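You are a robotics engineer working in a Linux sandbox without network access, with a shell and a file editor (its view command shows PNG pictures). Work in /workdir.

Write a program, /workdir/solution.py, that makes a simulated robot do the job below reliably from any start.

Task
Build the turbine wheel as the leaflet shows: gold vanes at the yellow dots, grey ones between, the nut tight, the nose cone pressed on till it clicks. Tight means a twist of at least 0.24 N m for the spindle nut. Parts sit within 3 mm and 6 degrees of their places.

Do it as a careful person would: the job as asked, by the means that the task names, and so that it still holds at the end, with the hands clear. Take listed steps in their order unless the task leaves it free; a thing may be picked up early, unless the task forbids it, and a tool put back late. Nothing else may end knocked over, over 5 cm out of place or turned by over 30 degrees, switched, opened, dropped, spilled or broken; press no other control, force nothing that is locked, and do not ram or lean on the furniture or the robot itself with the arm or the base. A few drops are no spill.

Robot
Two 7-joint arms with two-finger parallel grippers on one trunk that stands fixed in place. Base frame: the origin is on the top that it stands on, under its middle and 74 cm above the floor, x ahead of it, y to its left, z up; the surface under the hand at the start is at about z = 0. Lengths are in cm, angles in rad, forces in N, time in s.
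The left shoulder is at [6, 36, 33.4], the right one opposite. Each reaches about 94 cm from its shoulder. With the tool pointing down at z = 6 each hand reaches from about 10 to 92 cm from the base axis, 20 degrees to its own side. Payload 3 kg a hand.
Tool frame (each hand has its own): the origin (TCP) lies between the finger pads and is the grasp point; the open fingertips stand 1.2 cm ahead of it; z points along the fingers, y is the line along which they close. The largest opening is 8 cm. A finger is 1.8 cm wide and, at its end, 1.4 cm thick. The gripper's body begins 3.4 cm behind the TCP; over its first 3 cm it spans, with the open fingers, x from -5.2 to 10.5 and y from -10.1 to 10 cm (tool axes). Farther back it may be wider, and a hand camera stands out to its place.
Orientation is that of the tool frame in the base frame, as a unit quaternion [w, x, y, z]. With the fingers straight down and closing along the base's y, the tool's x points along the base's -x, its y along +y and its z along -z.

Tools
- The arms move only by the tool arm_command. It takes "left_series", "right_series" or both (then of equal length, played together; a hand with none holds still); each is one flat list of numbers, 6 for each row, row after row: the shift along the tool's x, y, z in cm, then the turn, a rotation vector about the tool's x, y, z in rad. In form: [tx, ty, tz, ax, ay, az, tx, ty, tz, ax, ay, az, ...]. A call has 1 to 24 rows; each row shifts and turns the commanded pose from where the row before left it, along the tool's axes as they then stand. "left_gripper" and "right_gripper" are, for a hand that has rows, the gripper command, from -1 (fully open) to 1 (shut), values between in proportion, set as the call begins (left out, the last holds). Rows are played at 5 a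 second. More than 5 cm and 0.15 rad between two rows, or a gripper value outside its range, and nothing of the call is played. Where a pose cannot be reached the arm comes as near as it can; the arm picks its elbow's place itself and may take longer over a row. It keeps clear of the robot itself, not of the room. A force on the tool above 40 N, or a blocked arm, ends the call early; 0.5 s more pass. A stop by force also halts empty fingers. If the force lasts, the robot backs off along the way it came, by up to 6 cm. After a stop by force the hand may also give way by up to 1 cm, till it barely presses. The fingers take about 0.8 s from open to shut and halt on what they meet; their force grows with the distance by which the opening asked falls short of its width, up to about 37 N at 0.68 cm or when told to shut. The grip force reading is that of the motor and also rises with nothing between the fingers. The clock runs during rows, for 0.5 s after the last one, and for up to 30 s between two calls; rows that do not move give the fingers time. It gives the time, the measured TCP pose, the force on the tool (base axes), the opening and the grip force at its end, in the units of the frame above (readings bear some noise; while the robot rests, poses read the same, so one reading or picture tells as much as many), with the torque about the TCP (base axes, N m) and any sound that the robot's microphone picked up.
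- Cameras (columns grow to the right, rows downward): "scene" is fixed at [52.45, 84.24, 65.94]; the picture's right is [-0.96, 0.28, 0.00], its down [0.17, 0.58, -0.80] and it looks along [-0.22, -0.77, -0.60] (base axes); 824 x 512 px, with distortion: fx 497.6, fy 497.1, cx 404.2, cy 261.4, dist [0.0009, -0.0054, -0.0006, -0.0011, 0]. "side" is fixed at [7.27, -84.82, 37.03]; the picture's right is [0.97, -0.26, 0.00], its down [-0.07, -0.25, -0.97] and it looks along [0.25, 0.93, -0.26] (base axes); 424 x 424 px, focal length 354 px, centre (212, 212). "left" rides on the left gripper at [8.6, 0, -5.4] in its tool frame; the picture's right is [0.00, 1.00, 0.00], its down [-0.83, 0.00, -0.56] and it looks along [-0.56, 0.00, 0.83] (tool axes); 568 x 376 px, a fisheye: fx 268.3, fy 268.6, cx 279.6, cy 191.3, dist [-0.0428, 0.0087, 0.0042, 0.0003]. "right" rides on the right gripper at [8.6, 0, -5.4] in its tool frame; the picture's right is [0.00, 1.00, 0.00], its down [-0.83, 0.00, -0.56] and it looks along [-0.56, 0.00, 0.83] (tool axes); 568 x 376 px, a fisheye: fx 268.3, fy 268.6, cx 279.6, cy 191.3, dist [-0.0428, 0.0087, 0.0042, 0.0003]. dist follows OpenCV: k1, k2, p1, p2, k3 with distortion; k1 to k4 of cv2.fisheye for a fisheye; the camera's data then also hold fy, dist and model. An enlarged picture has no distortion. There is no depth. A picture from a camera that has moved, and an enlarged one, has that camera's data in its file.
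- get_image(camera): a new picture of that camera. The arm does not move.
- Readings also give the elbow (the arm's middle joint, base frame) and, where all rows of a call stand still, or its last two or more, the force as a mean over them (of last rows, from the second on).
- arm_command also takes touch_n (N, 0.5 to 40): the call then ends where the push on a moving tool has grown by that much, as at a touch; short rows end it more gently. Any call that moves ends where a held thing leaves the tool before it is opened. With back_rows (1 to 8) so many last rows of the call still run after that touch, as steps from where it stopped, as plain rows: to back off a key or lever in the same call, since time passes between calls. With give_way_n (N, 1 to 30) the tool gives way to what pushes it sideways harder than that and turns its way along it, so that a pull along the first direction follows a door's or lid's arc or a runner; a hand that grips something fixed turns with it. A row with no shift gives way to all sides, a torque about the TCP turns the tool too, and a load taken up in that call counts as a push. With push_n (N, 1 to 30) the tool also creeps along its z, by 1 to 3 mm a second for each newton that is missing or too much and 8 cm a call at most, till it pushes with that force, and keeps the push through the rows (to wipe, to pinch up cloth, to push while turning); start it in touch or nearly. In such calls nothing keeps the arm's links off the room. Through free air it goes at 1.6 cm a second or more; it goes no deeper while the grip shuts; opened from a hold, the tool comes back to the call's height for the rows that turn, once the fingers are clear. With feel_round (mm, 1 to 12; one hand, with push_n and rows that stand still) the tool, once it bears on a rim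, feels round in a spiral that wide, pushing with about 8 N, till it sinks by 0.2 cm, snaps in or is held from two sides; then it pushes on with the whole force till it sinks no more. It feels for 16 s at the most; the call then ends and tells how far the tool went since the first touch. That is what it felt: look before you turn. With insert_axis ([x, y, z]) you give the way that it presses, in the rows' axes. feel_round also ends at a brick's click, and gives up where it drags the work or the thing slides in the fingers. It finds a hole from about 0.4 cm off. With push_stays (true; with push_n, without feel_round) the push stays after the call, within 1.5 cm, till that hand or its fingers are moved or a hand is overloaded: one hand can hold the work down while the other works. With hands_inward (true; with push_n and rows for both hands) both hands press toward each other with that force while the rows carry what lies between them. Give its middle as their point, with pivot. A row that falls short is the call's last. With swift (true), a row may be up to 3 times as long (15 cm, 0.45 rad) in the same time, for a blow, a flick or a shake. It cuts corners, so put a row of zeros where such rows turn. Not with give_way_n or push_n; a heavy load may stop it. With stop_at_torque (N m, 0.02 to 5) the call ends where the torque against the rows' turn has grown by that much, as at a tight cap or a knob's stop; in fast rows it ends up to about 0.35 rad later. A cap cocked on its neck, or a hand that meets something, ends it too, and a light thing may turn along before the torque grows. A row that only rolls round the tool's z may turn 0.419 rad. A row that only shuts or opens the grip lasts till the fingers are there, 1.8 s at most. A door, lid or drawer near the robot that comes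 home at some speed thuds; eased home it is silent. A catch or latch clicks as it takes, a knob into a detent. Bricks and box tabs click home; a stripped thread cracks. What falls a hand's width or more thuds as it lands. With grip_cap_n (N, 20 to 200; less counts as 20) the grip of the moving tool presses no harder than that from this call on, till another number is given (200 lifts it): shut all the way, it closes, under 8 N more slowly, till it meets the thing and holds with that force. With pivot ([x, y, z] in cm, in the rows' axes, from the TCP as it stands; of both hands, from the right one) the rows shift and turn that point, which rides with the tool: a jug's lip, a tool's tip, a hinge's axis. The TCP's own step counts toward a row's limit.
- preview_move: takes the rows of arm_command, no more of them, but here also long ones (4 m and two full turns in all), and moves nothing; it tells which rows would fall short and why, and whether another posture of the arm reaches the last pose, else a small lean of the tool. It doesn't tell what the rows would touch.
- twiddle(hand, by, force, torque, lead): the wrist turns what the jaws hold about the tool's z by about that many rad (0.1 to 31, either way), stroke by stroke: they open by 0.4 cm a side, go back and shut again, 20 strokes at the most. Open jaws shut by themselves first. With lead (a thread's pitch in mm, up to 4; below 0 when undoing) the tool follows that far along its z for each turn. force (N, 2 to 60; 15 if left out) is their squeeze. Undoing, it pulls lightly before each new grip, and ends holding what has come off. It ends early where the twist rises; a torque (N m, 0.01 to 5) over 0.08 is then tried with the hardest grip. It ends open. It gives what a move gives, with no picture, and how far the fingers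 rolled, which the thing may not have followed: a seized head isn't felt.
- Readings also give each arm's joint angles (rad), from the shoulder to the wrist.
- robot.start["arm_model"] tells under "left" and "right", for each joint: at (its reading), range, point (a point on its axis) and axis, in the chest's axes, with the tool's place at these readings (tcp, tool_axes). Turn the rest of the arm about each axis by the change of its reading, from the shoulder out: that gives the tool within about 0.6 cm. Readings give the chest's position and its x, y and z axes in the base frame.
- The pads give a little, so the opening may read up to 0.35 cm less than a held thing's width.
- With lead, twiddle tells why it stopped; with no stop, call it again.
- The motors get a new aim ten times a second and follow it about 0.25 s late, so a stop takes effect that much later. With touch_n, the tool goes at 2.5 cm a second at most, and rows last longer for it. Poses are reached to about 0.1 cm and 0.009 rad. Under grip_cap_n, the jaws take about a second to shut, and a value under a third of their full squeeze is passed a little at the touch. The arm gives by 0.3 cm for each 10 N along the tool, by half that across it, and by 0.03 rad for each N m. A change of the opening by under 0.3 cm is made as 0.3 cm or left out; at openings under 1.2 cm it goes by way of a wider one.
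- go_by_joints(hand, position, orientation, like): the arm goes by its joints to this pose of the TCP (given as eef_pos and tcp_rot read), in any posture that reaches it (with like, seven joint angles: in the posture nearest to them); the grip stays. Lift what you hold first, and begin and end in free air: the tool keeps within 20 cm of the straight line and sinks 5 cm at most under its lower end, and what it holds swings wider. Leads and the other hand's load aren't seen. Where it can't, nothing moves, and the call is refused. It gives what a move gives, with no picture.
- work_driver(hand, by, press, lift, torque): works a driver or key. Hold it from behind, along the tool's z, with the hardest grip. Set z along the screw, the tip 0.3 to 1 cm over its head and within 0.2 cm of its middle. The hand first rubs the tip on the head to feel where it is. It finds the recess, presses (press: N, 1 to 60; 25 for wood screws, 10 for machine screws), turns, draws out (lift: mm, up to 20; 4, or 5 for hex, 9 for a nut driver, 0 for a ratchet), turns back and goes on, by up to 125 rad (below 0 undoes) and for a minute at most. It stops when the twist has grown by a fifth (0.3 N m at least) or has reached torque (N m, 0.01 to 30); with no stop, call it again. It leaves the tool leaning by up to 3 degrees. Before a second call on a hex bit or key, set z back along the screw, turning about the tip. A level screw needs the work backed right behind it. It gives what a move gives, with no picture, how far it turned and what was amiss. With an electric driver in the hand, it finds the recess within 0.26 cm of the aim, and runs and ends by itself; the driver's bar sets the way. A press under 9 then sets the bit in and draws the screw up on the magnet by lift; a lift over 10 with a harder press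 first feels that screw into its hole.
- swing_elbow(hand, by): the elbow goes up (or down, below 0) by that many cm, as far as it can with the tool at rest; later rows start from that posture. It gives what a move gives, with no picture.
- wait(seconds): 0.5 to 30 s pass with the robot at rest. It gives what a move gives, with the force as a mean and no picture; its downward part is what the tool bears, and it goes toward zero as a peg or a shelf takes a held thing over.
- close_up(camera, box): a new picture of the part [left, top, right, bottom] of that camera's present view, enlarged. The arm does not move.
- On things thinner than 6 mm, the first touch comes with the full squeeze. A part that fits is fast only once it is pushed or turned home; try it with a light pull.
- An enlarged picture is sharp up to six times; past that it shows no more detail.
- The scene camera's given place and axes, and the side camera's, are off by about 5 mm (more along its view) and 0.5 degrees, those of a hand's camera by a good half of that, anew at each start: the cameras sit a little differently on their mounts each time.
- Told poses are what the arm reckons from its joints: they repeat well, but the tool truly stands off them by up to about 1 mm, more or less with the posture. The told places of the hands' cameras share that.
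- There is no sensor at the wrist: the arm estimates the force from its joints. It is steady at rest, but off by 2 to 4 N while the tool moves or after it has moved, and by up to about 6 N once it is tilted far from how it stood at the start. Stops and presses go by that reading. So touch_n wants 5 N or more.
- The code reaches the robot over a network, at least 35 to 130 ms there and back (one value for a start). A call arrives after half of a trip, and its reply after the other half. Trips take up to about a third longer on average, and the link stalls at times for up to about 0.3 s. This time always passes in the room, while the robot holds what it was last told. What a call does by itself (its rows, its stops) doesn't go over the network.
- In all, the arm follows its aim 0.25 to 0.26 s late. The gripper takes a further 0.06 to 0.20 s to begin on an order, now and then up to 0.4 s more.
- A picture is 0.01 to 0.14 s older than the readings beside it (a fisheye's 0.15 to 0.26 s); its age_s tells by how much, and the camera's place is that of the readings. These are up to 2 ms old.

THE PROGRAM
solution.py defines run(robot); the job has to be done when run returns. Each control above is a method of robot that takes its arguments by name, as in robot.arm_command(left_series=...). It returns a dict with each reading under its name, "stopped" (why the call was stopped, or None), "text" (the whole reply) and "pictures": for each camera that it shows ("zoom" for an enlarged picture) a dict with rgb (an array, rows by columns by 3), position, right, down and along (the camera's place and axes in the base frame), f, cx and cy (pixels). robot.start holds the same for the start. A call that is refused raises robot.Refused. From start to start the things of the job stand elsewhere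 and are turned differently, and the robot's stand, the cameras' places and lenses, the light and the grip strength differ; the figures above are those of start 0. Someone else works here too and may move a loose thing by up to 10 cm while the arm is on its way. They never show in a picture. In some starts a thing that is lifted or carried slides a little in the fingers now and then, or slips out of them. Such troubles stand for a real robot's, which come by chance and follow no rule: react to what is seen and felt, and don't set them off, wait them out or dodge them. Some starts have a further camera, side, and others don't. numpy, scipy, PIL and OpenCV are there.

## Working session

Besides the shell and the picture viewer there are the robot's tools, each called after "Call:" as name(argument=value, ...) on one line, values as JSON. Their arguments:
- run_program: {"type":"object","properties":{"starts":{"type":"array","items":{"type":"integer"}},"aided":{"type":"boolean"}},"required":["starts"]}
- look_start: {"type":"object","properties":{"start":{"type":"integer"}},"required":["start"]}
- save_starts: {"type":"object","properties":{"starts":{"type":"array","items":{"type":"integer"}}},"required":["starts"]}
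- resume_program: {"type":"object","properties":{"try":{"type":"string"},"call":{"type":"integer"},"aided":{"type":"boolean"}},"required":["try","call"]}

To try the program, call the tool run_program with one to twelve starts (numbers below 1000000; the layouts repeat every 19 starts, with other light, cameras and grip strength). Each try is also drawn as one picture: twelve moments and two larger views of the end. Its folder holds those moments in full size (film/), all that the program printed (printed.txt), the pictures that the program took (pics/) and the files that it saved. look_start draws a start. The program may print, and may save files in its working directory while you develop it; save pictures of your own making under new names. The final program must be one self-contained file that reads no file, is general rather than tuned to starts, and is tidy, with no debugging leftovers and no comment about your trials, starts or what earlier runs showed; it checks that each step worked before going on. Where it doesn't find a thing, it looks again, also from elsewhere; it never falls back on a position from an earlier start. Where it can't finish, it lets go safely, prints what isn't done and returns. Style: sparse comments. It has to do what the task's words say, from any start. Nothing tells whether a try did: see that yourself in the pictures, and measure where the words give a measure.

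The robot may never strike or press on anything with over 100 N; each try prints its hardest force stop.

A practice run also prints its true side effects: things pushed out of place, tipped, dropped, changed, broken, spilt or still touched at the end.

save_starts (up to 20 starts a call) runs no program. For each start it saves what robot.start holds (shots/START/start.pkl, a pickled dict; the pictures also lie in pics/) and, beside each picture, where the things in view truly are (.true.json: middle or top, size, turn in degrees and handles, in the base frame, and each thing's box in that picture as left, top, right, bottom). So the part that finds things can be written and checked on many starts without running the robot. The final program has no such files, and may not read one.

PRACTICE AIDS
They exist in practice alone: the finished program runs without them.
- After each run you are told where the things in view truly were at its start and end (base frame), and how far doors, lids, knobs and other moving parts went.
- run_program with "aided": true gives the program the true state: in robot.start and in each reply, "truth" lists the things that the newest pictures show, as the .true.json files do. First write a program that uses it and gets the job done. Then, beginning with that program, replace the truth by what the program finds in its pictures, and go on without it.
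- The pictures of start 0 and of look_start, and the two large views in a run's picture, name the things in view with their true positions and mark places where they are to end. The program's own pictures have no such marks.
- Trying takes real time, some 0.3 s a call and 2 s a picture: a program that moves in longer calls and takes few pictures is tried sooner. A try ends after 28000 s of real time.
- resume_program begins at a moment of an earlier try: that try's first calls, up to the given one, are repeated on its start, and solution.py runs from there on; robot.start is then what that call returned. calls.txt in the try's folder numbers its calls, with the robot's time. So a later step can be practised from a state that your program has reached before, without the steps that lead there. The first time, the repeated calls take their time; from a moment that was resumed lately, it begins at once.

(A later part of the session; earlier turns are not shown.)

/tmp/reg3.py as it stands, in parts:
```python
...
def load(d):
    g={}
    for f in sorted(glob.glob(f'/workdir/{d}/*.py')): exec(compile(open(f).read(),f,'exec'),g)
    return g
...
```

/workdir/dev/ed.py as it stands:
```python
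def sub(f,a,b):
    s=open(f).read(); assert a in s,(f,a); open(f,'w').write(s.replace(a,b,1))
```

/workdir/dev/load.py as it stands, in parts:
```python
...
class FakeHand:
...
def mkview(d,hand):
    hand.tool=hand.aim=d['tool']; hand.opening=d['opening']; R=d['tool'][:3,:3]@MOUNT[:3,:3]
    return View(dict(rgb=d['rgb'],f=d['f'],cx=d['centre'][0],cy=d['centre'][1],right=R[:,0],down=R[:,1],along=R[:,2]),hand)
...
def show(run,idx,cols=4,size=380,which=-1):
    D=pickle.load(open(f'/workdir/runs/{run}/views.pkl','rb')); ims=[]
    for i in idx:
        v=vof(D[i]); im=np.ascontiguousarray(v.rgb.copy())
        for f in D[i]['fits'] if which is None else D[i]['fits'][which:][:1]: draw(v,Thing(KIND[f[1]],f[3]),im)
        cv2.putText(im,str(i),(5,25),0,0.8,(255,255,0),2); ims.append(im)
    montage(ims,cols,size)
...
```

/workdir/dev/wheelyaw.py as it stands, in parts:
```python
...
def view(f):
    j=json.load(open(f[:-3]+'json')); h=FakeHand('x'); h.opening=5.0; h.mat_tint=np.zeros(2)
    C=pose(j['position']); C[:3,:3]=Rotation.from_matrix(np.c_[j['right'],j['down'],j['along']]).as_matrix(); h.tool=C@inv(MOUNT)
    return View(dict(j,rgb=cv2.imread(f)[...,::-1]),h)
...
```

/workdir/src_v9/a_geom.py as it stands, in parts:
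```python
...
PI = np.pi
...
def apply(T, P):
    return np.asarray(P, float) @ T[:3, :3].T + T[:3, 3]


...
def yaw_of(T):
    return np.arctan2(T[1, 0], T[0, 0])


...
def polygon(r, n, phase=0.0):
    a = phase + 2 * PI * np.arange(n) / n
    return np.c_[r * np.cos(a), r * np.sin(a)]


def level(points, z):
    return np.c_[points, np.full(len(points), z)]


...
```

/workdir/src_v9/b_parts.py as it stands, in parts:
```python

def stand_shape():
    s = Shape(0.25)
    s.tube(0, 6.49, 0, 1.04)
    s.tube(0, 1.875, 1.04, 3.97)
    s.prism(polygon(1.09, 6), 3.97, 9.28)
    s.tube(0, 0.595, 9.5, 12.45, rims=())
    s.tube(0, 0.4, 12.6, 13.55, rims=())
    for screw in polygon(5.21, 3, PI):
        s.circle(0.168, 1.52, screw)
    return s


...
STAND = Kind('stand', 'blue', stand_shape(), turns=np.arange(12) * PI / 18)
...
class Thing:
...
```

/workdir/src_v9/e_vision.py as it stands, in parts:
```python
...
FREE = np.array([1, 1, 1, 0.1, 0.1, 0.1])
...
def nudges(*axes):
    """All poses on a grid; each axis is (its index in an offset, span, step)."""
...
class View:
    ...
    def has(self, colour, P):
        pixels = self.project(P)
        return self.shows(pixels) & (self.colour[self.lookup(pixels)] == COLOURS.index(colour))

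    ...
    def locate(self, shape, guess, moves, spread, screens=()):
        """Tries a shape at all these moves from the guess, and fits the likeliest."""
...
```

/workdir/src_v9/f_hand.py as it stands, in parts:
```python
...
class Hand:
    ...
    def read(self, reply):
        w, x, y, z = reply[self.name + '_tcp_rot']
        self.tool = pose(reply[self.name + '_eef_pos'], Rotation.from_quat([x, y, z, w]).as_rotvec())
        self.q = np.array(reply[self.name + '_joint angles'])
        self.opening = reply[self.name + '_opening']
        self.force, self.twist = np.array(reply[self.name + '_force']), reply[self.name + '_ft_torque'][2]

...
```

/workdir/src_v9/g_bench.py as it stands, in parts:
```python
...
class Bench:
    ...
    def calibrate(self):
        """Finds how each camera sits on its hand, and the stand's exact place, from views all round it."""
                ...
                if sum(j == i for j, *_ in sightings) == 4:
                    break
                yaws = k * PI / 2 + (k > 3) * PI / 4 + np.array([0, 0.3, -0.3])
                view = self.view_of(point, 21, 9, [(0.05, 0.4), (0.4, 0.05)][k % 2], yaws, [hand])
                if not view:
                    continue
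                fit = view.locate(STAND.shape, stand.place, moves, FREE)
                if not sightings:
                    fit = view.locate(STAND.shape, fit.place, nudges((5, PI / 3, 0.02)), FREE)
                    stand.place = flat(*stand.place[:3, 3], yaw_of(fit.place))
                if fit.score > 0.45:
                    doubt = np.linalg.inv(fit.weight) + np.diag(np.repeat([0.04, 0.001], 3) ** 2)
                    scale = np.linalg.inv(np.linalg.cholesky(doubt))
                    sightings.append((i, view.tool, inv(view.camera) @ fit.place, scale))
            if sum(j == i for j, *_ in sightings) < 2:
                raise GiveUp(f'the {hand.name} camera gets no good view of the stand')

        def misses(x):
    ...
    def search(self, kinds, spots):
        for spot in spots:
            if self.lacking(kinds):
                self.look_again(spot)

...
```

Call:
run_program(starts=[150,101,103,151])

```text
start 150: the program ran to its end; ended at 1188 s after 746 calls; force stops 0; side effects: none; picture: runs/058_start150/film.png
truly, at the start (base frame, cm): brass sleeve middle [11.1, 24.4, 0.8], turned 64.0 degrees; turbine disc middle [48.4, 22.9, 2.1], turned 65.0 degrees; gold turbine vane middle [23.7, 11.2, 1.1], turned 148.0 degrees; grey turbine vane middle [32.3, 16.0, 1.1], turned 83.0 degrees; gold turbine vane middle [31.4, 25.2, 1.1], turned -172.0 degrees; grey turbine vane middle [44.1, 10.2, 1.1], turned 116.0 degrees; gold turbine vane middle [37.4, 25.5, 1.1], turned 88.0 degrees; grey turbine vane middle [18.4, 24.2, 1.1], turned 95.0 degrees; gold turbine vane middle [20.3, -13.8, 1.1], turned -95.0 degrees; grey turbine vane middle [28.5, -7.6, 1.1], turned -52.0 degrees; gold turbine vane middle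 [33.7, -16.7, 1.1], turned -55.0 degrees; grey turbine vane middle [30.3, -25.8, 1.1], turned -62.0 degrees; gold turbine vane middle [16.0, -23.7, 1.1], turned -125.0 degrees; grey turbine vane middle [39.5, -27.9, 1.1], turned -116.0 degrees; cover plate middle [48.8, -11.0, 1.0], turned -22.0 degrees; thick washer middle [12.4, -15.2, 0.5], turned 51.0 degrees
truly, at the end (base frame, cm): turbine disc middle [37.5, 0.0, 7.6], turned 149.0 degrees; gold turbine vane middle [43.4, -3.5, 6.9], turned -30.0 degrees; grey turbine vane middle [41.0, 5.9, 6.9], turned 60.0 degrees; gold turbine vane middle [31.6, 3.5, 6.9], turned 149.0 degrees; grey turbine vane middle [44.3, -0.1, 6.9], turned 0.0 degrees; gold turbine vane middle [43.4, 3.3, 6.9], turned 29.0 degrees; grey turbine vane middle [34.1, 5.9, 6.9], turned 119.0 degrees; gold turbine vane middle [31.5, -3.4, 6.9], turned -151.0 degrees; grey turbine vane middle [30.7, 0.0, 6.9], turned 179.0 degrees; gold turbine vane middle [37.6, 6.8, 6.9], turned 89.0 degrees; grey turbine vane middle [40.8, -6.0, 6.9], turned -61.0 degrees; gold turbine vane middle [37.4, -6.9, 6.9], turned -91.0 degrees; grey turbine vane middle [34.0, -6.0, 6.9], turned -121.0 degrees; cover plate middle [37.6, 0.0, 9.0], turned 7.0 degrees; thick washer middle [37.5, 0.0, 10.4], turned 68.0 degrees; spindle nut middle [37.5, 0.0, 11.6], turned -132.0 degrees
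Trying again: the sleeve is out of reach.
Trying again: the grey vane slipped out of the fingers.
Trying again: stopped (right hand): the held thing left the tool; the commanded pose is now the measured one.
Trying again: the grey vane slipped out of the fingers.
The turbine wheel is built.

start 101: the program ran to its end; ended at 1136 s after 718 calls; force stops 0; side effects: none; picture: runs/058_start101/film.png
truly, at the start (base frame, cm): brass sleeve middle [23.8, 32.8, 0.8], turned 42.0 degrees; turbine disc middle [54.4, 37.5, 2.1], turned -133.0 degrees; gold turbine vane middle [20.8, 13.2, 1.1], turned 65.0 degrees; grey turbine vane middle [26.1, 9.3, 1.1], turned 93.0 degrees; gold turbine vane middle [31.7, 19.3, 1.1], turned 119.0 degrees; grey turbine vane middle [34.0, 10.7, 1.1], turned 94.0 degrees; gold turbine vane middle [36.7, 27.2, 1.1], turned 76.0 degrees; grey turbine vane middle [13.7, 19.6, 1.1], turned 111.0 degrees; gold turbine vane middle [19.6, -12.4, 1.1], turned -65.0 degrees; grey turbine vane middle [26.4, -8.7, 1.1], turned -65.0 degrees; gold turbine vane middle [35.2, -14.0, 1.1], turned 41.0 degrees; grey turbine vane middle [44.3, -13.8, 1.1], turned -71.0 degrees; gold turbine vane middle [21.3, -23.7, 1.1], turned 28.0 degrees; grey turbine vane middle [31.6, -22.4, 1.1], turned -55.0 degrees; cover plate middle [55.0, -29.3, 1.0], turned -150.0 degrees; thick washer middle [21.1, -34.5, 0.5], turned 47.0 degrees
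truly, at the end (base frame, cm): brass sleeve middle [37.4, 0.0, 4.8], turned -30.0 degrees; turbine disc middle [37.5, 0.0, 7.6], turned 148.0 degrees; gold turbine vane middle [37.2, -6.8, 6.9], turned -92.0 degrees; grey turbine vane middle [34.3, 6.0, 6.9], turned 118.0 degrees; gold turbine vane middle [31.4, -3.2, 6.9], turned -152.0 degrees; grey turbine vane middle [40.6, -6.1, 6.9], turned -63.0 degrees; gold turbine vane middle [31.7, 3.7, 6.9], turned 148.0 degrees; grey turbine vane middle [33.8, -5.8, 6.9], turned -122.0 degrees; gold turbine vane middle [43.2, -3.6, 6.9], turned -32.0 degrees; grey turbine vane middle [41.1, 5.8, 6.9], turned 58.0 degrees; gold turbine vane middle [43.5, 3.2, 6.9], turned 28.0 degrees; grey turbine vane middle [44.3, -0.3, 6.9], turned -2.0 degrees; gold turbine vane middle [37.8, 6.8, 6.9], turned 88.0 degrees; grey turbine vane middle [30.6, 0.3, 6.9], turned 178.0 degrees; cover plate middle [37.5, 0.0, 9.0], turned -93.0 degrees; thick washer middle [37.5, 0.0, 10.4], turned -46.0 degrees
Trying again: the grey vane was missed by the fingers.
The turbine wheel is built.

start 103: the program ran to its end; ended at 1116 s after 720 calls; force stops 0; side effects: none; picture: runs/058_start103/film.png
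truly, at the start (base frame, cm): brass sleeve middle [11.0, 22.7, 0.8], turned -62.0 degrees; turbine disc middle [45.3, 30.7, 2.1], turned -123.0 degrees; gold turbine vane middle [14.0, 2.1, 1.1], turned -35.0 degrees; grey turbine vane middle [39.1, 6.7, 1.1], turned 69.0 degrees; gold turbine vane middle [13.3, 10.2, 1.1], turned 72.0 degrees; grey turbine vane middle [21.0, 12.2, 1.1], turned 55.0 degrees; gold turbine vane middle [46.8, 16.6, 1.1], turned -9.0 degrees; grey turbine vane middle [25.8, 19.8, 1.1], turned 99.0 degrees; gold turbine vane middle [26.0, -20.2, 1.1], turned -72.0 degrees; grey turbine vane middle [18.9, -14.8, 1.1], turned -66.0 degrees; gold turbine vane middle [40.5, -14.5, 1.1], turned -77.0 degrees; grey turbine vane middle [25.7, -28.2, 1.1], turned -114.0 degrees; gold turbine vane middle [33.3, -18.5, 1.1], turned -133.0 degrees; grey turbine vane middle [31.6, -27.0, 1.1], turned -85.0 degrees; cover plate middle [42.0, -30.1, 1.0], turned -14.0 degrees; thick washer middle [24.1, -48.6, 0.5], turned 120.0 degrees
truly, at the end (base frame, cm): brass sleeve middle [32.5, -5.0, 4.8], turned -154.0 degrees; turbine disc middle [32.5, -5.0, 7.6], turned -150.0 degrees; gold turbine vane middle [26.6, -1.5, 6.9], turned 150.0 degrees; grey turbine vane middle [35.9, 0.9, 6.9], turned 60.0 degrees; gold turbine vane middle [38.4, -1.6, 6.9], turned 30.0 degrees; grey turbine vane middle [29.1, 1.0, 6.9], turned 120.0 degrees; gold turbine vane middle [32.4, -11.8, 6.9], turned -90.0 degrees; grey turbine vane middle [25.7, -4.9, 6.9], turned 180.0 degrees; gold turbine vane middle [32.5, 1.8, 6.9], turned 90.0 degrees; grey turbine vane middle [39.3, -5.0, 6.9], turned 0.0 degrees; gold turbine vane middle [38.3, -8.4, 6.9],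 turned -30.0 degrees; grey turbine vane middle [29.0, -10.9, 6.9], turned -120.0 degrees; gold turbine vane middle [26.5, -8.4, 6.9], turned -151.0 degrees; grey turbine vane middle [35.8, -10.9, 6.9], turned -60.0 degrees; cover plate middle [32.4, -5.0, 9.0], turned -14.0 degrees; thick washer middle [32.4, -5.0, 10.4], turned -92.0 degrees
Trying again: the gold vane was missed by the fingers.
The turbine wheel is built.

start 151: the program ran to its end; ended at 1270 s after 813 calls; force stops 0; side effects: none; picture: runs/058_start151/film.png
truly, at the start (base frame, cm): brass sleeve middle [16.8, 7.2, 0.8], turned 163.0 degrees; turbine disc middle [53.2, 30.2, 2.1], turned 32.0 degrees; gold turbine vane middle [26.8, 6.6, 1.1], turned 54.0 degrees; grey turbine vane middle [31.0, 14.7, 1.1], turned -51.0 degrees; gold turbine vane middle [18.3, 21.1, 1.1], turned 75.0 degrees; grey turbine vane middle [45.2, 8.6, 1.1], turned 97.0 degrees; gold turbine vane middle [49.1, 16.1, 1.1], turned 67.0 degrees; grey turbine vane middle [38.0, 15.8, 1.1], turned 68.0 degrees; gold turbine vane middle [25.8, -6.8, 1.1], turned -79.0 degrees; grey turbine vane middle [29.3, -14.6, 1.1], turned -93.0 degrees; gold turbine vane middle [49.3, -7.9, 1.1], turned -107.0 degrees; grey turbine vane middle [17.6, -22.1, 1.1], turned -109.0 degrees; gold turbine vane middle [31.6, -22.2, 1.1], turned -67.0 degrees; grey turbine vane middle [45.3, -16.3, 1.1], turned -105.0 degrees; cover plate middle [57.1, -30.9, 1.0], turned 12.0 degrees; thick washer middle [26.3, -37.6, 0.5], turned 22.0 degrees
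truly, at the end (base frame, cm): brass sleeve middle [37.5, 0.0, 4.8], turned 132.0 degrees; turbine disc middle [37.5, 0.0, 7.6], turned 30.0 degrees; gold turbine vane middle [37.5, -6.8, 6.9], turned -90.0 degrees; grey turbine vane middle [34.1, 5.9, 6.9], turned 120.0 degrees; gold turbine vane middle [31.6, -3.4, 6.9], turned -150.0 degrees; grey turbine vane middle [40.9, 5.9, 6.9], turned 60.0 degrees; gold turbine vane middle [43.4, 3.4, 6.9], turned 30.0 degrees; grey turbine vane middle [44.3, 0.0, 6.9], turned 0.0 degrees; gold turbine vane middle [31.6, 3.4, 6.9], turned 150.0 degrees; grey turbine vane middle [40.9, -5.9, 6.9], turned -60.0 degrees; gold turbine vane middle [43.4, -3.4, 6.9], turned -30.0 degrees; grey turbine vane middle [34.1, -5.9, 6.9], turned -120.0 degrees; gold turbine vane middle [37.5, 6.8, 6.9], turned 90.0 degrees; grey turbine vane middle [30.7, 0.0, 6.9], turned -180.0 degrees; cover plate middle [37.5, 0.0, 9.0], turned 71.0 degrees; thick washer middle [37.5, 0.0, 10.4], turned 51.0 degrees
Trying again: the gold vane slipped out of the fingers.
Trying again: the gold vane was missed by the fingers.
Trying again: stopped (left hand): the held thing left the tool; the commanded pose is now the measured one.
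Trying again: the gold vane slipped out of the fingers.
Trying again: the gold vane is not in its seat.
The turbine wheel is built.
```

```bash
cd /workdir; python3 dev/wheelyaw.py 058 18; for r in runs/058_*; do echo $r; grep "^stand" $r/trace.txt | cut -c1-60; grep -E "^== (fit_in|screw_nut|press_cone|inspect)|fit disc|take \[|CENTRE" $r/trace.txt | python3 -c "
import sys,re
out=[];k=''
for l in sys.stdin:
    if 'take' in l: out.append('\n  '+re.search(r\"\('(.*?)', '(.)\",l).expand(r'\1 \2'))
    elif 'CENTRE' in l: out.append('TURN'+l.split()[-1])
    elif 'fit disc' in l:
        v=[float(x) for x in re.search(r'off \[(.*?)\]',l)[1].split()]
        out.append(f'{v[5]*57.3:.1f}')
print('\n'.join(x for x in ' '.join(out).split('\n') if re.search(r'\d',x)))
"; done; python3 dev/rep.py 058
```

```text
058_start101    .     .     .     .     .     ?    -2.2   .     .     .    -1.7  -1.7   .    -1.6  -2.3   .    -2.2  -2.2
058_start103    .     .     .     .     .     0.4   0.3   .     .     .     0.2   0.1   .     0.2  -0.4   .    -0.4  -0.4
058_start150    .     .     .     .     .     .     .    -0.5  -0.5   .    -0.2  -0.2   .    -0.2  -0.7   .    -1.0  -0.9
058_start151    .     .     .     .     .     .     .    -0.2   0.5   .     0.7   0.6   .     0.6  -0.0   .     0.1   0.1
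runs/058_start101
stand [37.52   0.021] 58.03801846163156 [array([-0.248,  0.1
  disc l 0.1 
  gold vane l -0.1 TURN0.0 -0.1 
  gold vane l -0.1 TURN1.09 1.1 
  gold vane l 1.1 TURN-1.06 0.5 
  gold vane r -0.9 TURN0.0 -0.7 
  gold vane r -0.5 TURN-0.0 -0.4 
  gold vane r -0.4 TURN-0.0 -0.6 
  grey vane r -0.5 TURN-0.83 -0.9 
  grey vane r -1.0 TURN0.0 -1.2 
  grey vane r -1.0 TURN0.93 -0.6 
  grey vane l -0.2 TURN-0.0 -0.2 
  grey vane r 0.2 TURN0.0 -0.3 
  grey vane l 0.2 TURN-0.0 0.1 
  cover plate r -0.2 -0.6 
runs/058_start103
stand [32.449 -4.983] 59.69825144226813 [array([ 0.2  , -0.0
  disc r -0.0 
  gold vane r 0.3 TURN0.0 0.8 
  gold vane r 0.6 TURN-0.0 0.8 
  gold vane l 0.7 TURN0.0 1.1 
  gold vane l 1.1 TURN-0.0 1.5 
  gold vane l 1.4 TURN-0.0 1.3 
  gold vane l 1.2 TURN0.0 1.2 
  grey vane l 1.1 TURN-0.0 1.1 
  grey vane l 1.0 TURN0.0 1.1 
  grey vane r 1.0 TURN-0.0 1.1 
  grey vane r 0.9 TURN0.0 1.0 
  grey vane r 0.9 TURN0.0 0.9 
  grey vane l 0.8 TURN0.0 0.7 
  cover plate l 0.7 -0.1 
runs/058_start150
stand [37.481 -0.019] 59.095406283377834 [array([-0.138,  0.
  disc r 0.1 
  gold vane r 0.1 TURN0.0 0.1 
  gold vane r 0.0 TURN0.0 0.1 
  gold vane r -0.0 TURN-0.0 -0.1 
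  gold vane l 0.8 TURN-0.0 1.1 
  gold vane l 1.2 TURN0.0 1.5 
  gold vane l 1.5 TURN0.0 1.7 
  grey vane r 1.0 TURN-1.13 0.5 
  grey vane r 0.6 TURN0.0 0.5 
  grey vane l 1.1 TURN-0.0 1.2 
  grey vane l 1.1 TURN-0.0 1.4 
  grey vane r 0.7 TURN-0.84 0.3 
  grey vane r 0.3 TURN-0.0 0.5 
  cover plate r 0.5 0.2 
runs/058_start151
stand [37.488 -0.013] 60.028505463206514 [array([-0.236,  0.
  disc l 0.1 
  gold vane l 0.1 TURN0.0 -0.3 
  gold vane l -0.4 -0.5 TURN0.81 0.1 
  gold vane l 0.0 TURN0.0 0.2 
  gold vane r 0.1 TURN0.0 -0.2 
  gold vane r -0.2 TURN-0.0 -0.1 
  gold vane l -0.0 0.1 
  gold vane l 0.1 TURN0.0 0.5 
  grey vane l 0.6 TURN0.0 0.5 
  grey vane l 0.6 TURN0.0 0.5 
  grey vane l 0.6 TURN0.0 0.3 
  grey vane r 0.4 TURN0.0 0.4 
  grey vane l 0.6 TURN0.0 0.5 
  grey vane l 0.5 TURN0.0 0.4 
  cover plate r 0.2 0.8 
058_start101 t=1136 cpu=67 shifts=5 refused=1 twists [0.47, 0.4, 0.45, 0.02]
     165:the grey vane was missed by the fingers
     1126:press_cone HEARD snap F[-1.3  1.6 16.1]
058_start103 t=1116 cpu=63 shifts=6 refused=0 twists [0.28, 0.22, 0.16, -0.01]
     366:the gold vane was missed by the fingers
     1107:press_cone HEARD snap F[-3.1 -2.3 16.7]
058_start150 t=1188 cpu=75 shifts=6 refused=0 twists [0.21, 0.32, 0.31, -0.01]
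     163:the sleeve is out of reach
     532:take STOP stopped in row 5 (left hand): the held 
     532:the grey vane slipped out of the fingers
     758:fit_in STOP stopped (right hand): the held thing le
     758:stopped (right hand): the held thing left the tool; the com
     758:the grey vane slipped out of the fingers
     1179:press_cone HEARD snap F[ 1.9 -5.4 15.7]
058_start151 t=1270 cpu=126 shifts=8 refused=3 twists [0.16, 0.31, 0.2, 0.0]
     425:take STOP stopped in row 4 (right hand): the held
     425:the gold vane slipped out of the fingers
     446:the gold vane was missed by the fingers
     541:fit_in STOP stopped (left hand): the held thing lef
     541:stopped (left hand): the held thing left the tool; the comm
     541:the gold vane slipped out of the fingers
     550:## ASTRAY []
     550:the gold vane is not in its seat
     1260:press_cone HEARD snap F[-2.2 -3.  17.1]
```

```bash
cd /workdir; grep -h "^stand" runs/*/trace.txt | python3 -c "
import sys,re,numpy as np
y=np.array([float(re.search(r'\] ([-\d.e]+) ',l)[1]) for l in sys.stdin]); e=(y+30)%60-30
print(len(e),e.mean(),e.std()); print(np.sort(e).round(1)); print(np.unique((y/60).round()%6,return_counts=True))"
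sed -n '/== calibrate/,/^stand/p' runs/058_start101/trace.txt | grep -v "t=\|go " | cut -c1-150
python3 - <<'E'
exec(open('/workdir/dev/load.py').read())
D=pickle.load(open('/workdir/runs/058_start101/views.pkl','rb'))
idx=[i for i,d in enumerate(D[:16]) if d['fits'] and d['fits'][-1][1]=='stand'][:8]
show('058_start101',idx[:6],cols=3,size=460)
E
for s in 103 151; do sed -n '/== screw_nut/,/== inspect/p' runs/058_start$s/trace.txt | cut -c1-230; done
```

```text
88 -0.05884732384554316 0.3775610765842011
[-2.  -1.4 -0.9 -0.8 -0.7 -0.6 -0.6 -0.5 -0.5 -0.3 -0.3 -0.3 -0.2 -0.2
 -0.2 -0.2 -0.2 -0.2 -0.2 -0.2 -0.2 -0.2 -0.1 -0.1 -0.1 -0.1 -0.1 -0.1
 -0.1 -0.1 -0.1 -0.1 -0.1 -0.1 -0.1 -0.1 -0.1 -0.1 -0.  -0.  -0.  -0.
 -0.  -0.  -0.  -0.  -0.  -0.  -0.   0.   0.   0.   0.   0.   0.   0.
  0.   0.   0.   0.1  0.1  0.1  0.1  0.1  0.1  0.1  0.1  0.1  0.1  0.1
  0.1  0.1  0.1  0.2  0.2  0.2  0.2  0.2  0.2  0.3  0.3  0.3  0.4  0.5
  0.5  0.6  0.7  1. ]
(array([0., 1., 2.]), array([42, 33, 13]))
== calibrate [] cpu 1
 view 3 f=558 tool-aim [-0.038 -0.033  0.019 -0.003 -0.001 -0.002]
   locate stand score 0.71 off [-0.576 -0.355  0.022  0.002 -0.    -0.071]
   locate stand score 0.71 off [-0.    -0.    -0.001  0.    -0.    -0.009]
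 view 4 f=559 tool-aim [0.019 0.003 0.03  0.    0.003 0.003]
   locate stand score 0.76 off [ 0.028 -0.295  0.085 -0.001 -0.001  0.012]
 view 5 f=559 tool-aim [ 0.    -0.034 -0.029 -0.001  0.001  0.002]
   locate stand score 0.72 off [-0.031  0.021  0.011 -0.002 -0.002  0.013]
 view 6 f=555 tool-aim [-0.017 -0.026  0.047 -0.003 -0.002  0.002]
   locate stand score 0.80 off [-0.485  0.084  0.069  0.003  0.     0.022]
 view 7 f=555 tool-aim [ 0.001 -0.02   0.021  0.001 -0.001  0.004]
   locate stand score 0.69 off [-0.286 -0.561 -0.09   0.009 -0.002  0.005]
 view 8 f=558 tool-aim [-0.012 -0.009  0.006  0.005 -0.    -0.   ]
   locate stand score 0.75 off [ 0.211 -0.408  0.002 -0.     0.001  0.001]
 view 9 f=556 tool-aim [-0.014 -0.009 -0.01   0.     0.002 -0.   ]
   locate stand score 0.69 off [ 0.124 -0.033 -0.085 -0.005 -0.004 -0.034]
 view 10 f=556 tool-aim [-0.008 -0.007  0.04   0.001 -0.001  0.002]
   locate stand score 0.78 off [-0.364  0.055 -0.069  0.002 -0.008  0.018]
   detect 0 [('gold vane', 31.6, 19.3), ('gold vane', 35.0, -14.1), ('gold vane', 19.4, -12.3), ('grey vane', 44.2, -13.8), ('grey vane', 31.4, -22.4)
   detect 1 [('disc', 54.4, 37.4), ('gold vane', 31.6, 19.3), ('nose cone', 35.0, 38.9), ('gold vane', 36.6, 27.2), ('grey vane', 33.9, 10.7), ('sleev
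   detect 2 [('cover plate', 54.9, -29.3), ('gold vane', 35.1, -14.0), ('grey vane', 31.6, -22.3), ('gold vane', 21.2, -23.6), ('grey vane', 44.3, -13
 view 11 f=454 tool-aim [ 0.006 -0.001  0.051  0.003  0.001 -0.001]
   detect 11 [('gold vane', 35.2, -14.1), ('gold vane', 21.2, -23.6), ('gold vane', 19.6, -12.2), ('washer', 21.0, -34.4), ('nut', 29.3, -34.8), ('gre
 view 12 f=453 tool-aim [-0.019 -0.04   0.03   0.003  0.001 -0.001]
   detect 12 [('grey vane', 25.9, 9.3), ('gold vane', 20.7, 13.1), ('grey vane', 33.8, 10.6), ('gold vane', 36.7, 27.1), ('nose cone', 35.2, 38.9), ('
stand [37.52   0.021] 58.03801846163156 [array([-0.248,  0.157,  0.103,  0.001, -0.003,  0.003]), array([-0.355,  0.281,  0.029,  0.005, -0.001,  0.00
== screw_nut ['right'] cpu 62
  t=883 r arm_com {'touch_n': 8} -> [32.5  -5.01 13.32] F[-0.3  0.3  0.3] M0.09 o=4.32 g=0.0  
  t=947 r twiddle {'by': 31, 'force': 15, 'torque': 0.27999999999999997, 'lead': 1.75} -> [32.47 -5.   12.85] F[-0.7 -0.2 -0.3] M0.11 o=5.44 g=0.0  
  t=1011 r twiddle {'by': 31, 'force': 15, 'torque': 0.27999999999999997, 'lead': 1.75} -> [32.48 -4.99 12.46] F[-0.1 -0.6  0. ] M0.0 o=5.44 g=0.1  
  t=1046 r twiddle {'by': 31, 'force': 40, 'torque': 0.27999999999999997, 'lead': 1.75} -> [32.47 -4.98 12.31] F[-1.  -0.3  0. ] M0.05 o=5.44 g=0.1 STOP the twist at the wrist rose to the torque asked for 
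  t=1047 r arm_com {'right_gripper': -0.08749999999999991} -> [32.47 -4.99 12.3 ] F[-1.  -0.2 -0.1] M0.05 o=4.36 g=0.0  
  t=1049 r arm_com {} -> [32.54 -5.01 12.41] F[ 0.  -0.3  0.4] M0.0 o=4.36 g=0.2  
  t=1050 r arm_com {} -> [32.54 -5.02 12.38] F[-1.2 -0.1  0. ] M-0.03 o=4.36 g=0.0  
  t=1051 r arm_com {'right_gripper': 1.0} -> [32.5  -5.06 12.36] F[-1.8 -0.5  1.5] M0.13 o=3.53 g=32.3  
  t=1054 r arm_com {} -> [32.47 -4.97 12.35] F[0.1 0.1 0.8] M0.3 o=3.53 g=32.7  
  t=1054 r arm_com {'right_gripper': -0.08749999999999991} -> [32.47 -4.98 12.35] F[-0.3 -0.4  0.9] M0.02 o=4.32 g=0.0  
  t=1056 r arm_com {} -> [32.46 -5.07 12.37] F[ 0.7  0.  -0.8] M0.1 o=4.32 g=0.0  
  t=1057 r arm_com {'right_gripper': 1.0} -> [32.47 -5.03 12.41] F[ 1.   0.3 -0.8] M0.14 o=3.53 g=33.0  
  t=1059 r arm_com {} -> [32.45 -5.04 12.41] F[0.2 0.2 0.7] M0.26 o=3.53 g=33.6  
  t=1060 r arm_com {'right_gripper': -0.08749999999999991} -> [32.46 -5.04 12.41] F[-0.2  0.1  0.8] M0.04 o=4.32 g=0.2  
  t=1062 r arm_com {} -> [32.47 -5.04 12.39] F[ 0.  -0.2 -0.8] M0.03 o=4.32 g=0.0  
  t=1063 r arm_com {'right_gripper': 1.0} -> [32.47 -5.04 12.39] F[ 0.1 -0.1 -0.7] M-0.03 o=3.53 g=32.9  
  t=1065 r arm_com {} -> [32.48 -5.02 12.37] F[ 1.1  2.1 -1.3] M0.1 o=3.53 g=33.0  
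  t=1066 r arm_com {'right_gripper': -0.08749999999999991} -> [32.48 -5.01 12.36] F[-0.1 -0.7 -0.8] M-0.06 o=4.32 g=0.0  
  t=1068 r arm_com {} -> [32.45 -5.06 17.58] F[-0.6  0.8 -0.4] M-0.11 o=4.32 g=0.0  
  t=1069 r arm_com {'right_gripper': -1.0} -> [32.47 -5.06 17.57] F[-0.6  0.8 -0.4] M-0.1 o=7.99 g=0.0  
  t=1070 r wait {'seconds': 0.5} -> [32.46 -5.06 17.57] F[-0.6  0.8 -0.3] M-0.12 o=7.99 g=0.0  
 view 77 f=502 tool-aim [ 0.052  0.013 -0.001 -0.001  0.006  0.002]
== inspect [] cpu 62
== screw_nut ['left'] cpu 124
  t=1028 l arm_com {'touch_n': 8} -> [37.5   0.02 13.39] F[-1.4 -1.5  0.4] M0.05 o=4.34 g=0.0  
  t=1095 l twiddle {'by': 31, 'force': 15, 'torque': 0.27999999999999997, 'lead': 1.75} -> [37.48 -0.05 12.8 ] F[-0.4 -2.2  0. ] M-0.02 o=5.46 g=0.2  
  t=1159 l twiddle {'by': 31, 'force': 15, 'torque': 0.27999999999999997, 'lead': 1.75} -> [37.5  -0.01 12.36] F[-1.6 -1.3 -2.2] M-0.06 o=5.46 g=0.0  
  t=1185 l twiddle {'by': 31, 'force': 40, 'torque': 0.27999999999999997, 'lead': 1.75} -> [37.51 -0.05 12.29] F[-1.3 -1.4  0.1] M0.04 o=5.42 g=0.1 STOP the twist at the wrist rose to the torque asked for 
  t=1186 l arm_com {'left_gripper': -0.08749999999999991} -> [37.51 -0.05 12.28] F[-1.3 -1.4  0.1] M0.03 o=4.34 g=0.0  
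  t=1190 l arm_com {} -> [37.52 -0.03 12.29] F[-1.4 -1.  -0.4] M0.08 o=4.34 g=0.1  
  t=1191 l arm_com {} -> [37.5  -0.05 12.28] F[-0.8 -1.8 -0.9] M0.01 o=4.34 g=0.0  
  t=1192 l arm_com {'left_gripper': 1.0} -> [37.5  -0.05 12.28] F[-0.9 -1.5 -0.1] M-0.12 o=3.53 g=37.5  
  t=1194 l arm_com {} -> [37.5  -0.05 12.28] F[ 0.1 -1.6 -0.5] M0.15 o=3.53 g=36.5  
  t=1196 l arm_com {'left_gripper': -0.08749999999999991} -> [37.5  -0.06 12.28] F[-0.1 -1.2 -0.5] M-0.01 o=4.34 g=0.1  
  t=1197 l arm_com {} -> [37.5  -0.05 12.27] F[-0.1 -1.5 -0.4] M0.06 o=4.34 g=0.1  
  t=1198 l arm_com {'left_gripper': 1.0} -> [37.5  -0.05 12.27] F[-0.3 -1.9 -0.6] M0.13 o=3.57 g=36.2  
  t=1201 l arm_com {} -> [37.51 -0.01 12.27] F[-1.1 -1.8 -0.6] M0.36 o=3.53 g=35.6  
  t=1202 l arm_com {'left_gripper': -0.08749999999999991} -> [37.5  -0.01 12.27] F[-1.4 -1.5 -0.6] M0.05 o=4.3 g=0.0  
  t=1203 l arm_com {} -> [37.5  -0.01 12.26] F[-1.3 -2.2  0.3] M0.0 o=4.3 g=0.1  
  t=1204 l arm_com {'left_gripper': 1.0} -> [37.5  -0.01 12.26] F[-1.5 -1.9  1.3] M-0.07 o=3.57 g=37.1  
  t=1207 l arm_com {} -> [37.5  -0.06 12.27] F[-0.7 -2.6 -0.3] M0.24 o=3.53 g=36.8  
  t=1208 l arm_com {'left_gripper': -0.08749999999999991} -> [37.5  -0.06 12.26] F[-0.3 -2.7 -0.4] M0.04 o=4.34 g=0.1  
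  t=1209 l arm_com {} -> [37.55 -0.01 17.54] F[-1.  -1.  -0.9] M0.11 o=4.34 g=0.1  
  t=1210 l arm_com {'left_gripper': -1.0} -> [37.54 -0.01 17.52] F[-1.1 -0.8 -1. ] M0.11 o=8.01 g=0.2  
  t=1211 l wait {'seconds': 0.5} -> [37.54 -0.01 17.52] F[-1.1 -0.9 -1. ] M0.11 o=8.01 g=0.1  
 view 87 f=498 tool-aim [-0.008  0.016  0.073 -0.001 -0.004  0.004]
== inspect [] cpu 125
```

View /tmp/m.png

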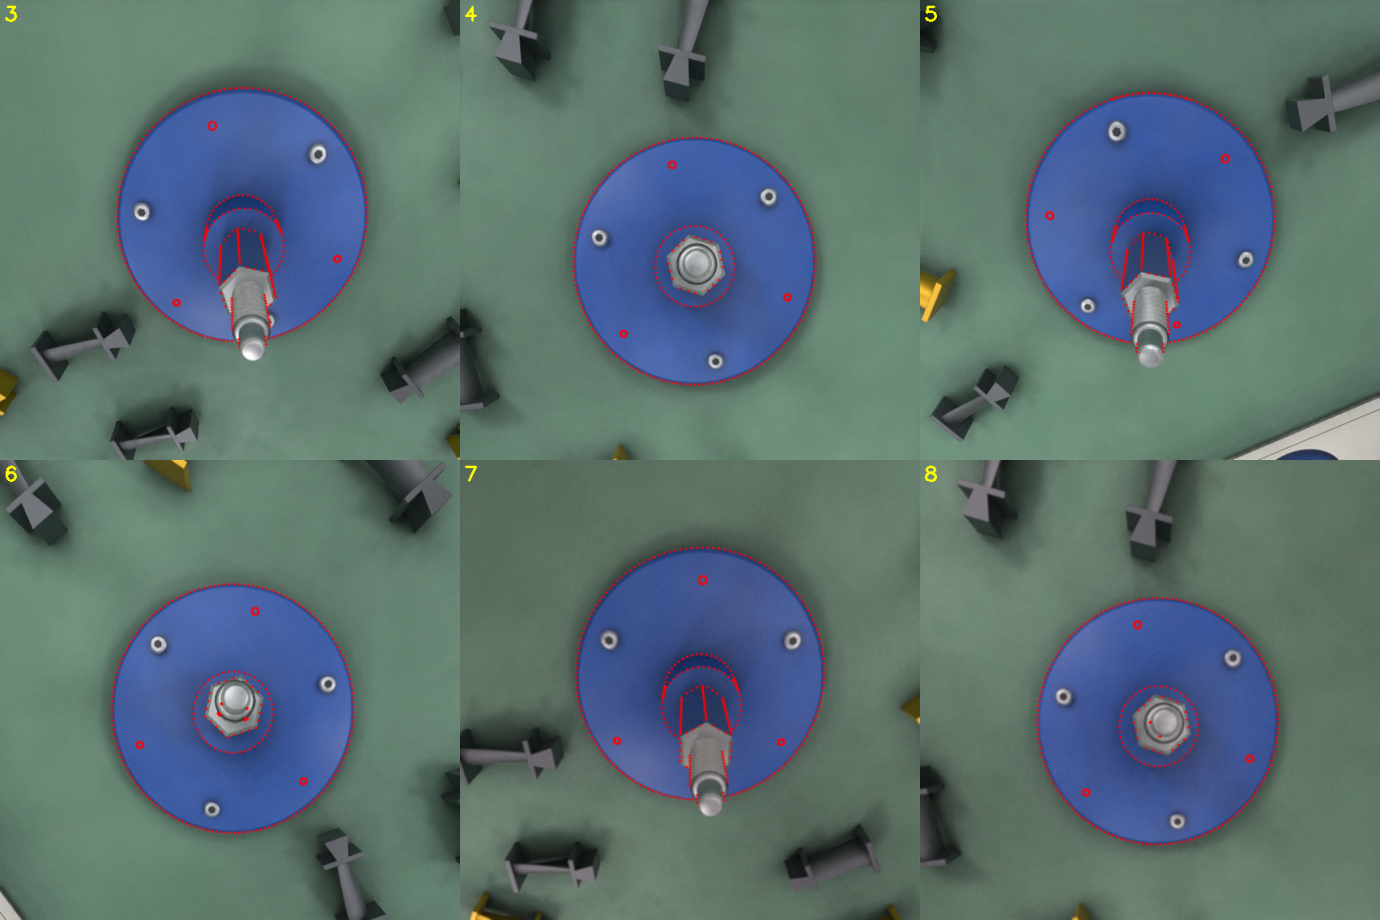

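```bash
cd /workdir; python3 - <<'E'
exec(open('dev/ed.py').read())
sub('src/g_bench.py','''                    fit = view.locate(STAND.shape, fit.place, nudges((5, PI / 3, 0.02)), FREE)
''','''                    turns = fit.place @ nudges((5, PI / 3, 0.01))
                    on_screws = min(turns, key=lambda T: view.has('blue', apply(T, SCREW_HEADS)).sum())
                    fit = view.fit(STAND.shape, on_screws, FREE)
''')
sub('src/b_parts.py','''

def stand_shape():''','''

SCREWS = polygon(5.21, 3, PI)
SCREW_HEADS = level(np.vstack([screw + polygon(r, 12) for screw in SCREWS for r in (0.25, 0.32, 0.39)]), 1.4)


def stand_shape():''')
sub('src/b_parts.py','for screw in polygon(5.21, 3, PI):','for screw in SCREWS:')
E
cat > dev/standyaw.py <<'E'
exec(open('/workdir/dev/load.py').read())
class B(Bench):
    def __init__(s,D):
        s.hands=[FakeHand('left'),FakeHand('right')]; s.D=D
        class R: pass
        s.room=R(); s.room.built=[Thing(STAND,D[0]['fits'][0][2].copy())]
    def view_of(s,point,dist,rad,pitches,yaws,hands):
        h=hands[0]
        for d in s.D:
            if d['hand']==h.name and not d.get('used'):
                d['used']=1; h.mat_tint=d['tint']; return mkview(dict(d,rgb=cv2.imdecode(d['jpg'],1)),h)
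for f in sorted(glob.glob('/workdir/runs/*/views.pkl'))[::-1][int(sys.argv[1])::2]:
    t=open(f.replace('views.pkl','trace.txt')).read(); m=re.search(r'^stand (\[.*?\]) ([-\d.e]+)',t,re.M)
    if not m: continue
    try:
        D=[d for d in pickle.load(open(f,'rb'))[:22] if d['fits'] and d['fits'][0][:2]==('locate','stand') and 'jpg' in d]
        b=B(D); b.calibrate()
    except Exception as e: print(f,repr(e)[:60]); continue
    P=b.room.built[0].place; print(f.split('/')[-2],round(float(m[2]),2),round(np.degrees(yaw_of(P)),2),m[1],P[:2,3],flush=True)
E
(timeout 500 python3 dev/standyaw.py 0 > /tmp/a.txt 2>&1 & timeout 500 python3 dev/standyaw.py 1 > /tmp/b.txt 2>&1; wait); cat /tmp/a.txt /tmp/b.txt | sort | awk '{print $1,$2,$3}' | paste - - - - | cut -c1-150
```

```text
~~~~^^^^^^^^^^^^^^^^^^^^^^^^^^^^^^^^^^^^  	~~~~^^^^^^^^^^^^^^^^^^^^^^^^^^^^^^^^^^^^  	t=open(f.replace('views.pkl','trace.txt')).read(); m=re.search(r
File "/workdir/dev/standyaw.py", line	File "/workdir/dev/standyaw.py", line	023_start0 -0.25 -0.27	025_start0 0.0 0.0
025_start11 119.87 119.88	025_start3 59.89 0.21	025_start7 120.17 120.16	027_start0 0.17 0.17
027_start11 -0.05 -0.05	027_start7 -0.0 -0.0	029_start0 -0.14 -0.15	030_start0 0.0 0.17
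031_start0 0.02 0.01	032_start0 -0.03 -0.03	033_start26 119.73 119.71	033_start27 0.0 0.0
033_start30 120.11 120.11	033_start32 119.81 119.81	033_start33 119.98 -0.11	033_start34 0.27 0.26
035_start20 59.23 -0.06	035_start21 -0.05 -0.04	035_start22 -0.13 -0.13	035_start23 60.39 0.34
035_start24 -0.14 -0.14	035_start25 -0.01 -0.01	035_start26 119.79 119.79	035_start28 -0.05 -0.05
035_start29 59.86 -0.0	035_start31 -0.03 -0.03	035_start32 119.81 119.81	035_start33 59.25 0.12
037_start25 -0.01 -0.01	037_start28 -0.18 -0.18	037_start35 119.84 0.06	037_start36 60.15 -0.08
037_start37 -0.08 -0.08	037_start38 61.04 -0.04	038_start35 59.49 -0.05	038_start36 59.94 0.09
038_start37 -0.07 -0.07	038_start38 119.81 -0.11	038_start41 0.1 0.02	038_start42 59.91 119.89
039_start49 0.1 0.07	039_start51 -0.01 -0.01	039_start53 120.24 120.24	039_start54 59.78 -0.03
039_start55 60.29 119.96	039_start56 59.45 0.18	039_start57 59.93 -0.18	039_start58 58.57 -0.0
039_start59 -0.2 -0.1	039_start60 60.0 -0.1	039_start61 0.04 0.04	039_start64 -0.07 -0.07
042_start65 60.05 119.9	042_start68 119.98 120.04	042_start70 120.15 120.15	042_start71 60.03 -0.07
042_start72 0.09 0.08	042_start73 60.13 0.11	042_start74 60.12 0.08	042_start76 60.56 0.26
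042_start77 0.07 0.08	042_start78 60.7 0.2	042_start81 -0.05 -0.05	042_start83 0.02 0.02
046_start66 60.24 0.24	046_start67 0.15 0.15	046_start69 59.48 120.15	046_start75 59.45 -0.04
046_start79 60.05 0.07	046_start80 0.02 0.02	046_start82 -0.14 -0.14	046_start85 60.27 0.0
046_start86 -0.15 -0.15	046_start88 60.45 120.32	056_start100 0.06 0.06	056_start104 0.14 0.14
056_start105 -0.16 -0.15	056_start108 60.5 120.04	056_start110 0.15 0.23	056_start121 0.07 0.07
056_start93 0.06 0.06	056_start96 -0.06 -0.06	058_start101 58.04 -0.29	058_start103 59.7 0.16
058_start150 59.1 120.12	058_start151 60.03 0.1	FileNotFoundError: [Errno 2]	FileNotFoundError: [Errno 2]
Traceback (most recent	Traceback (most recent		
```

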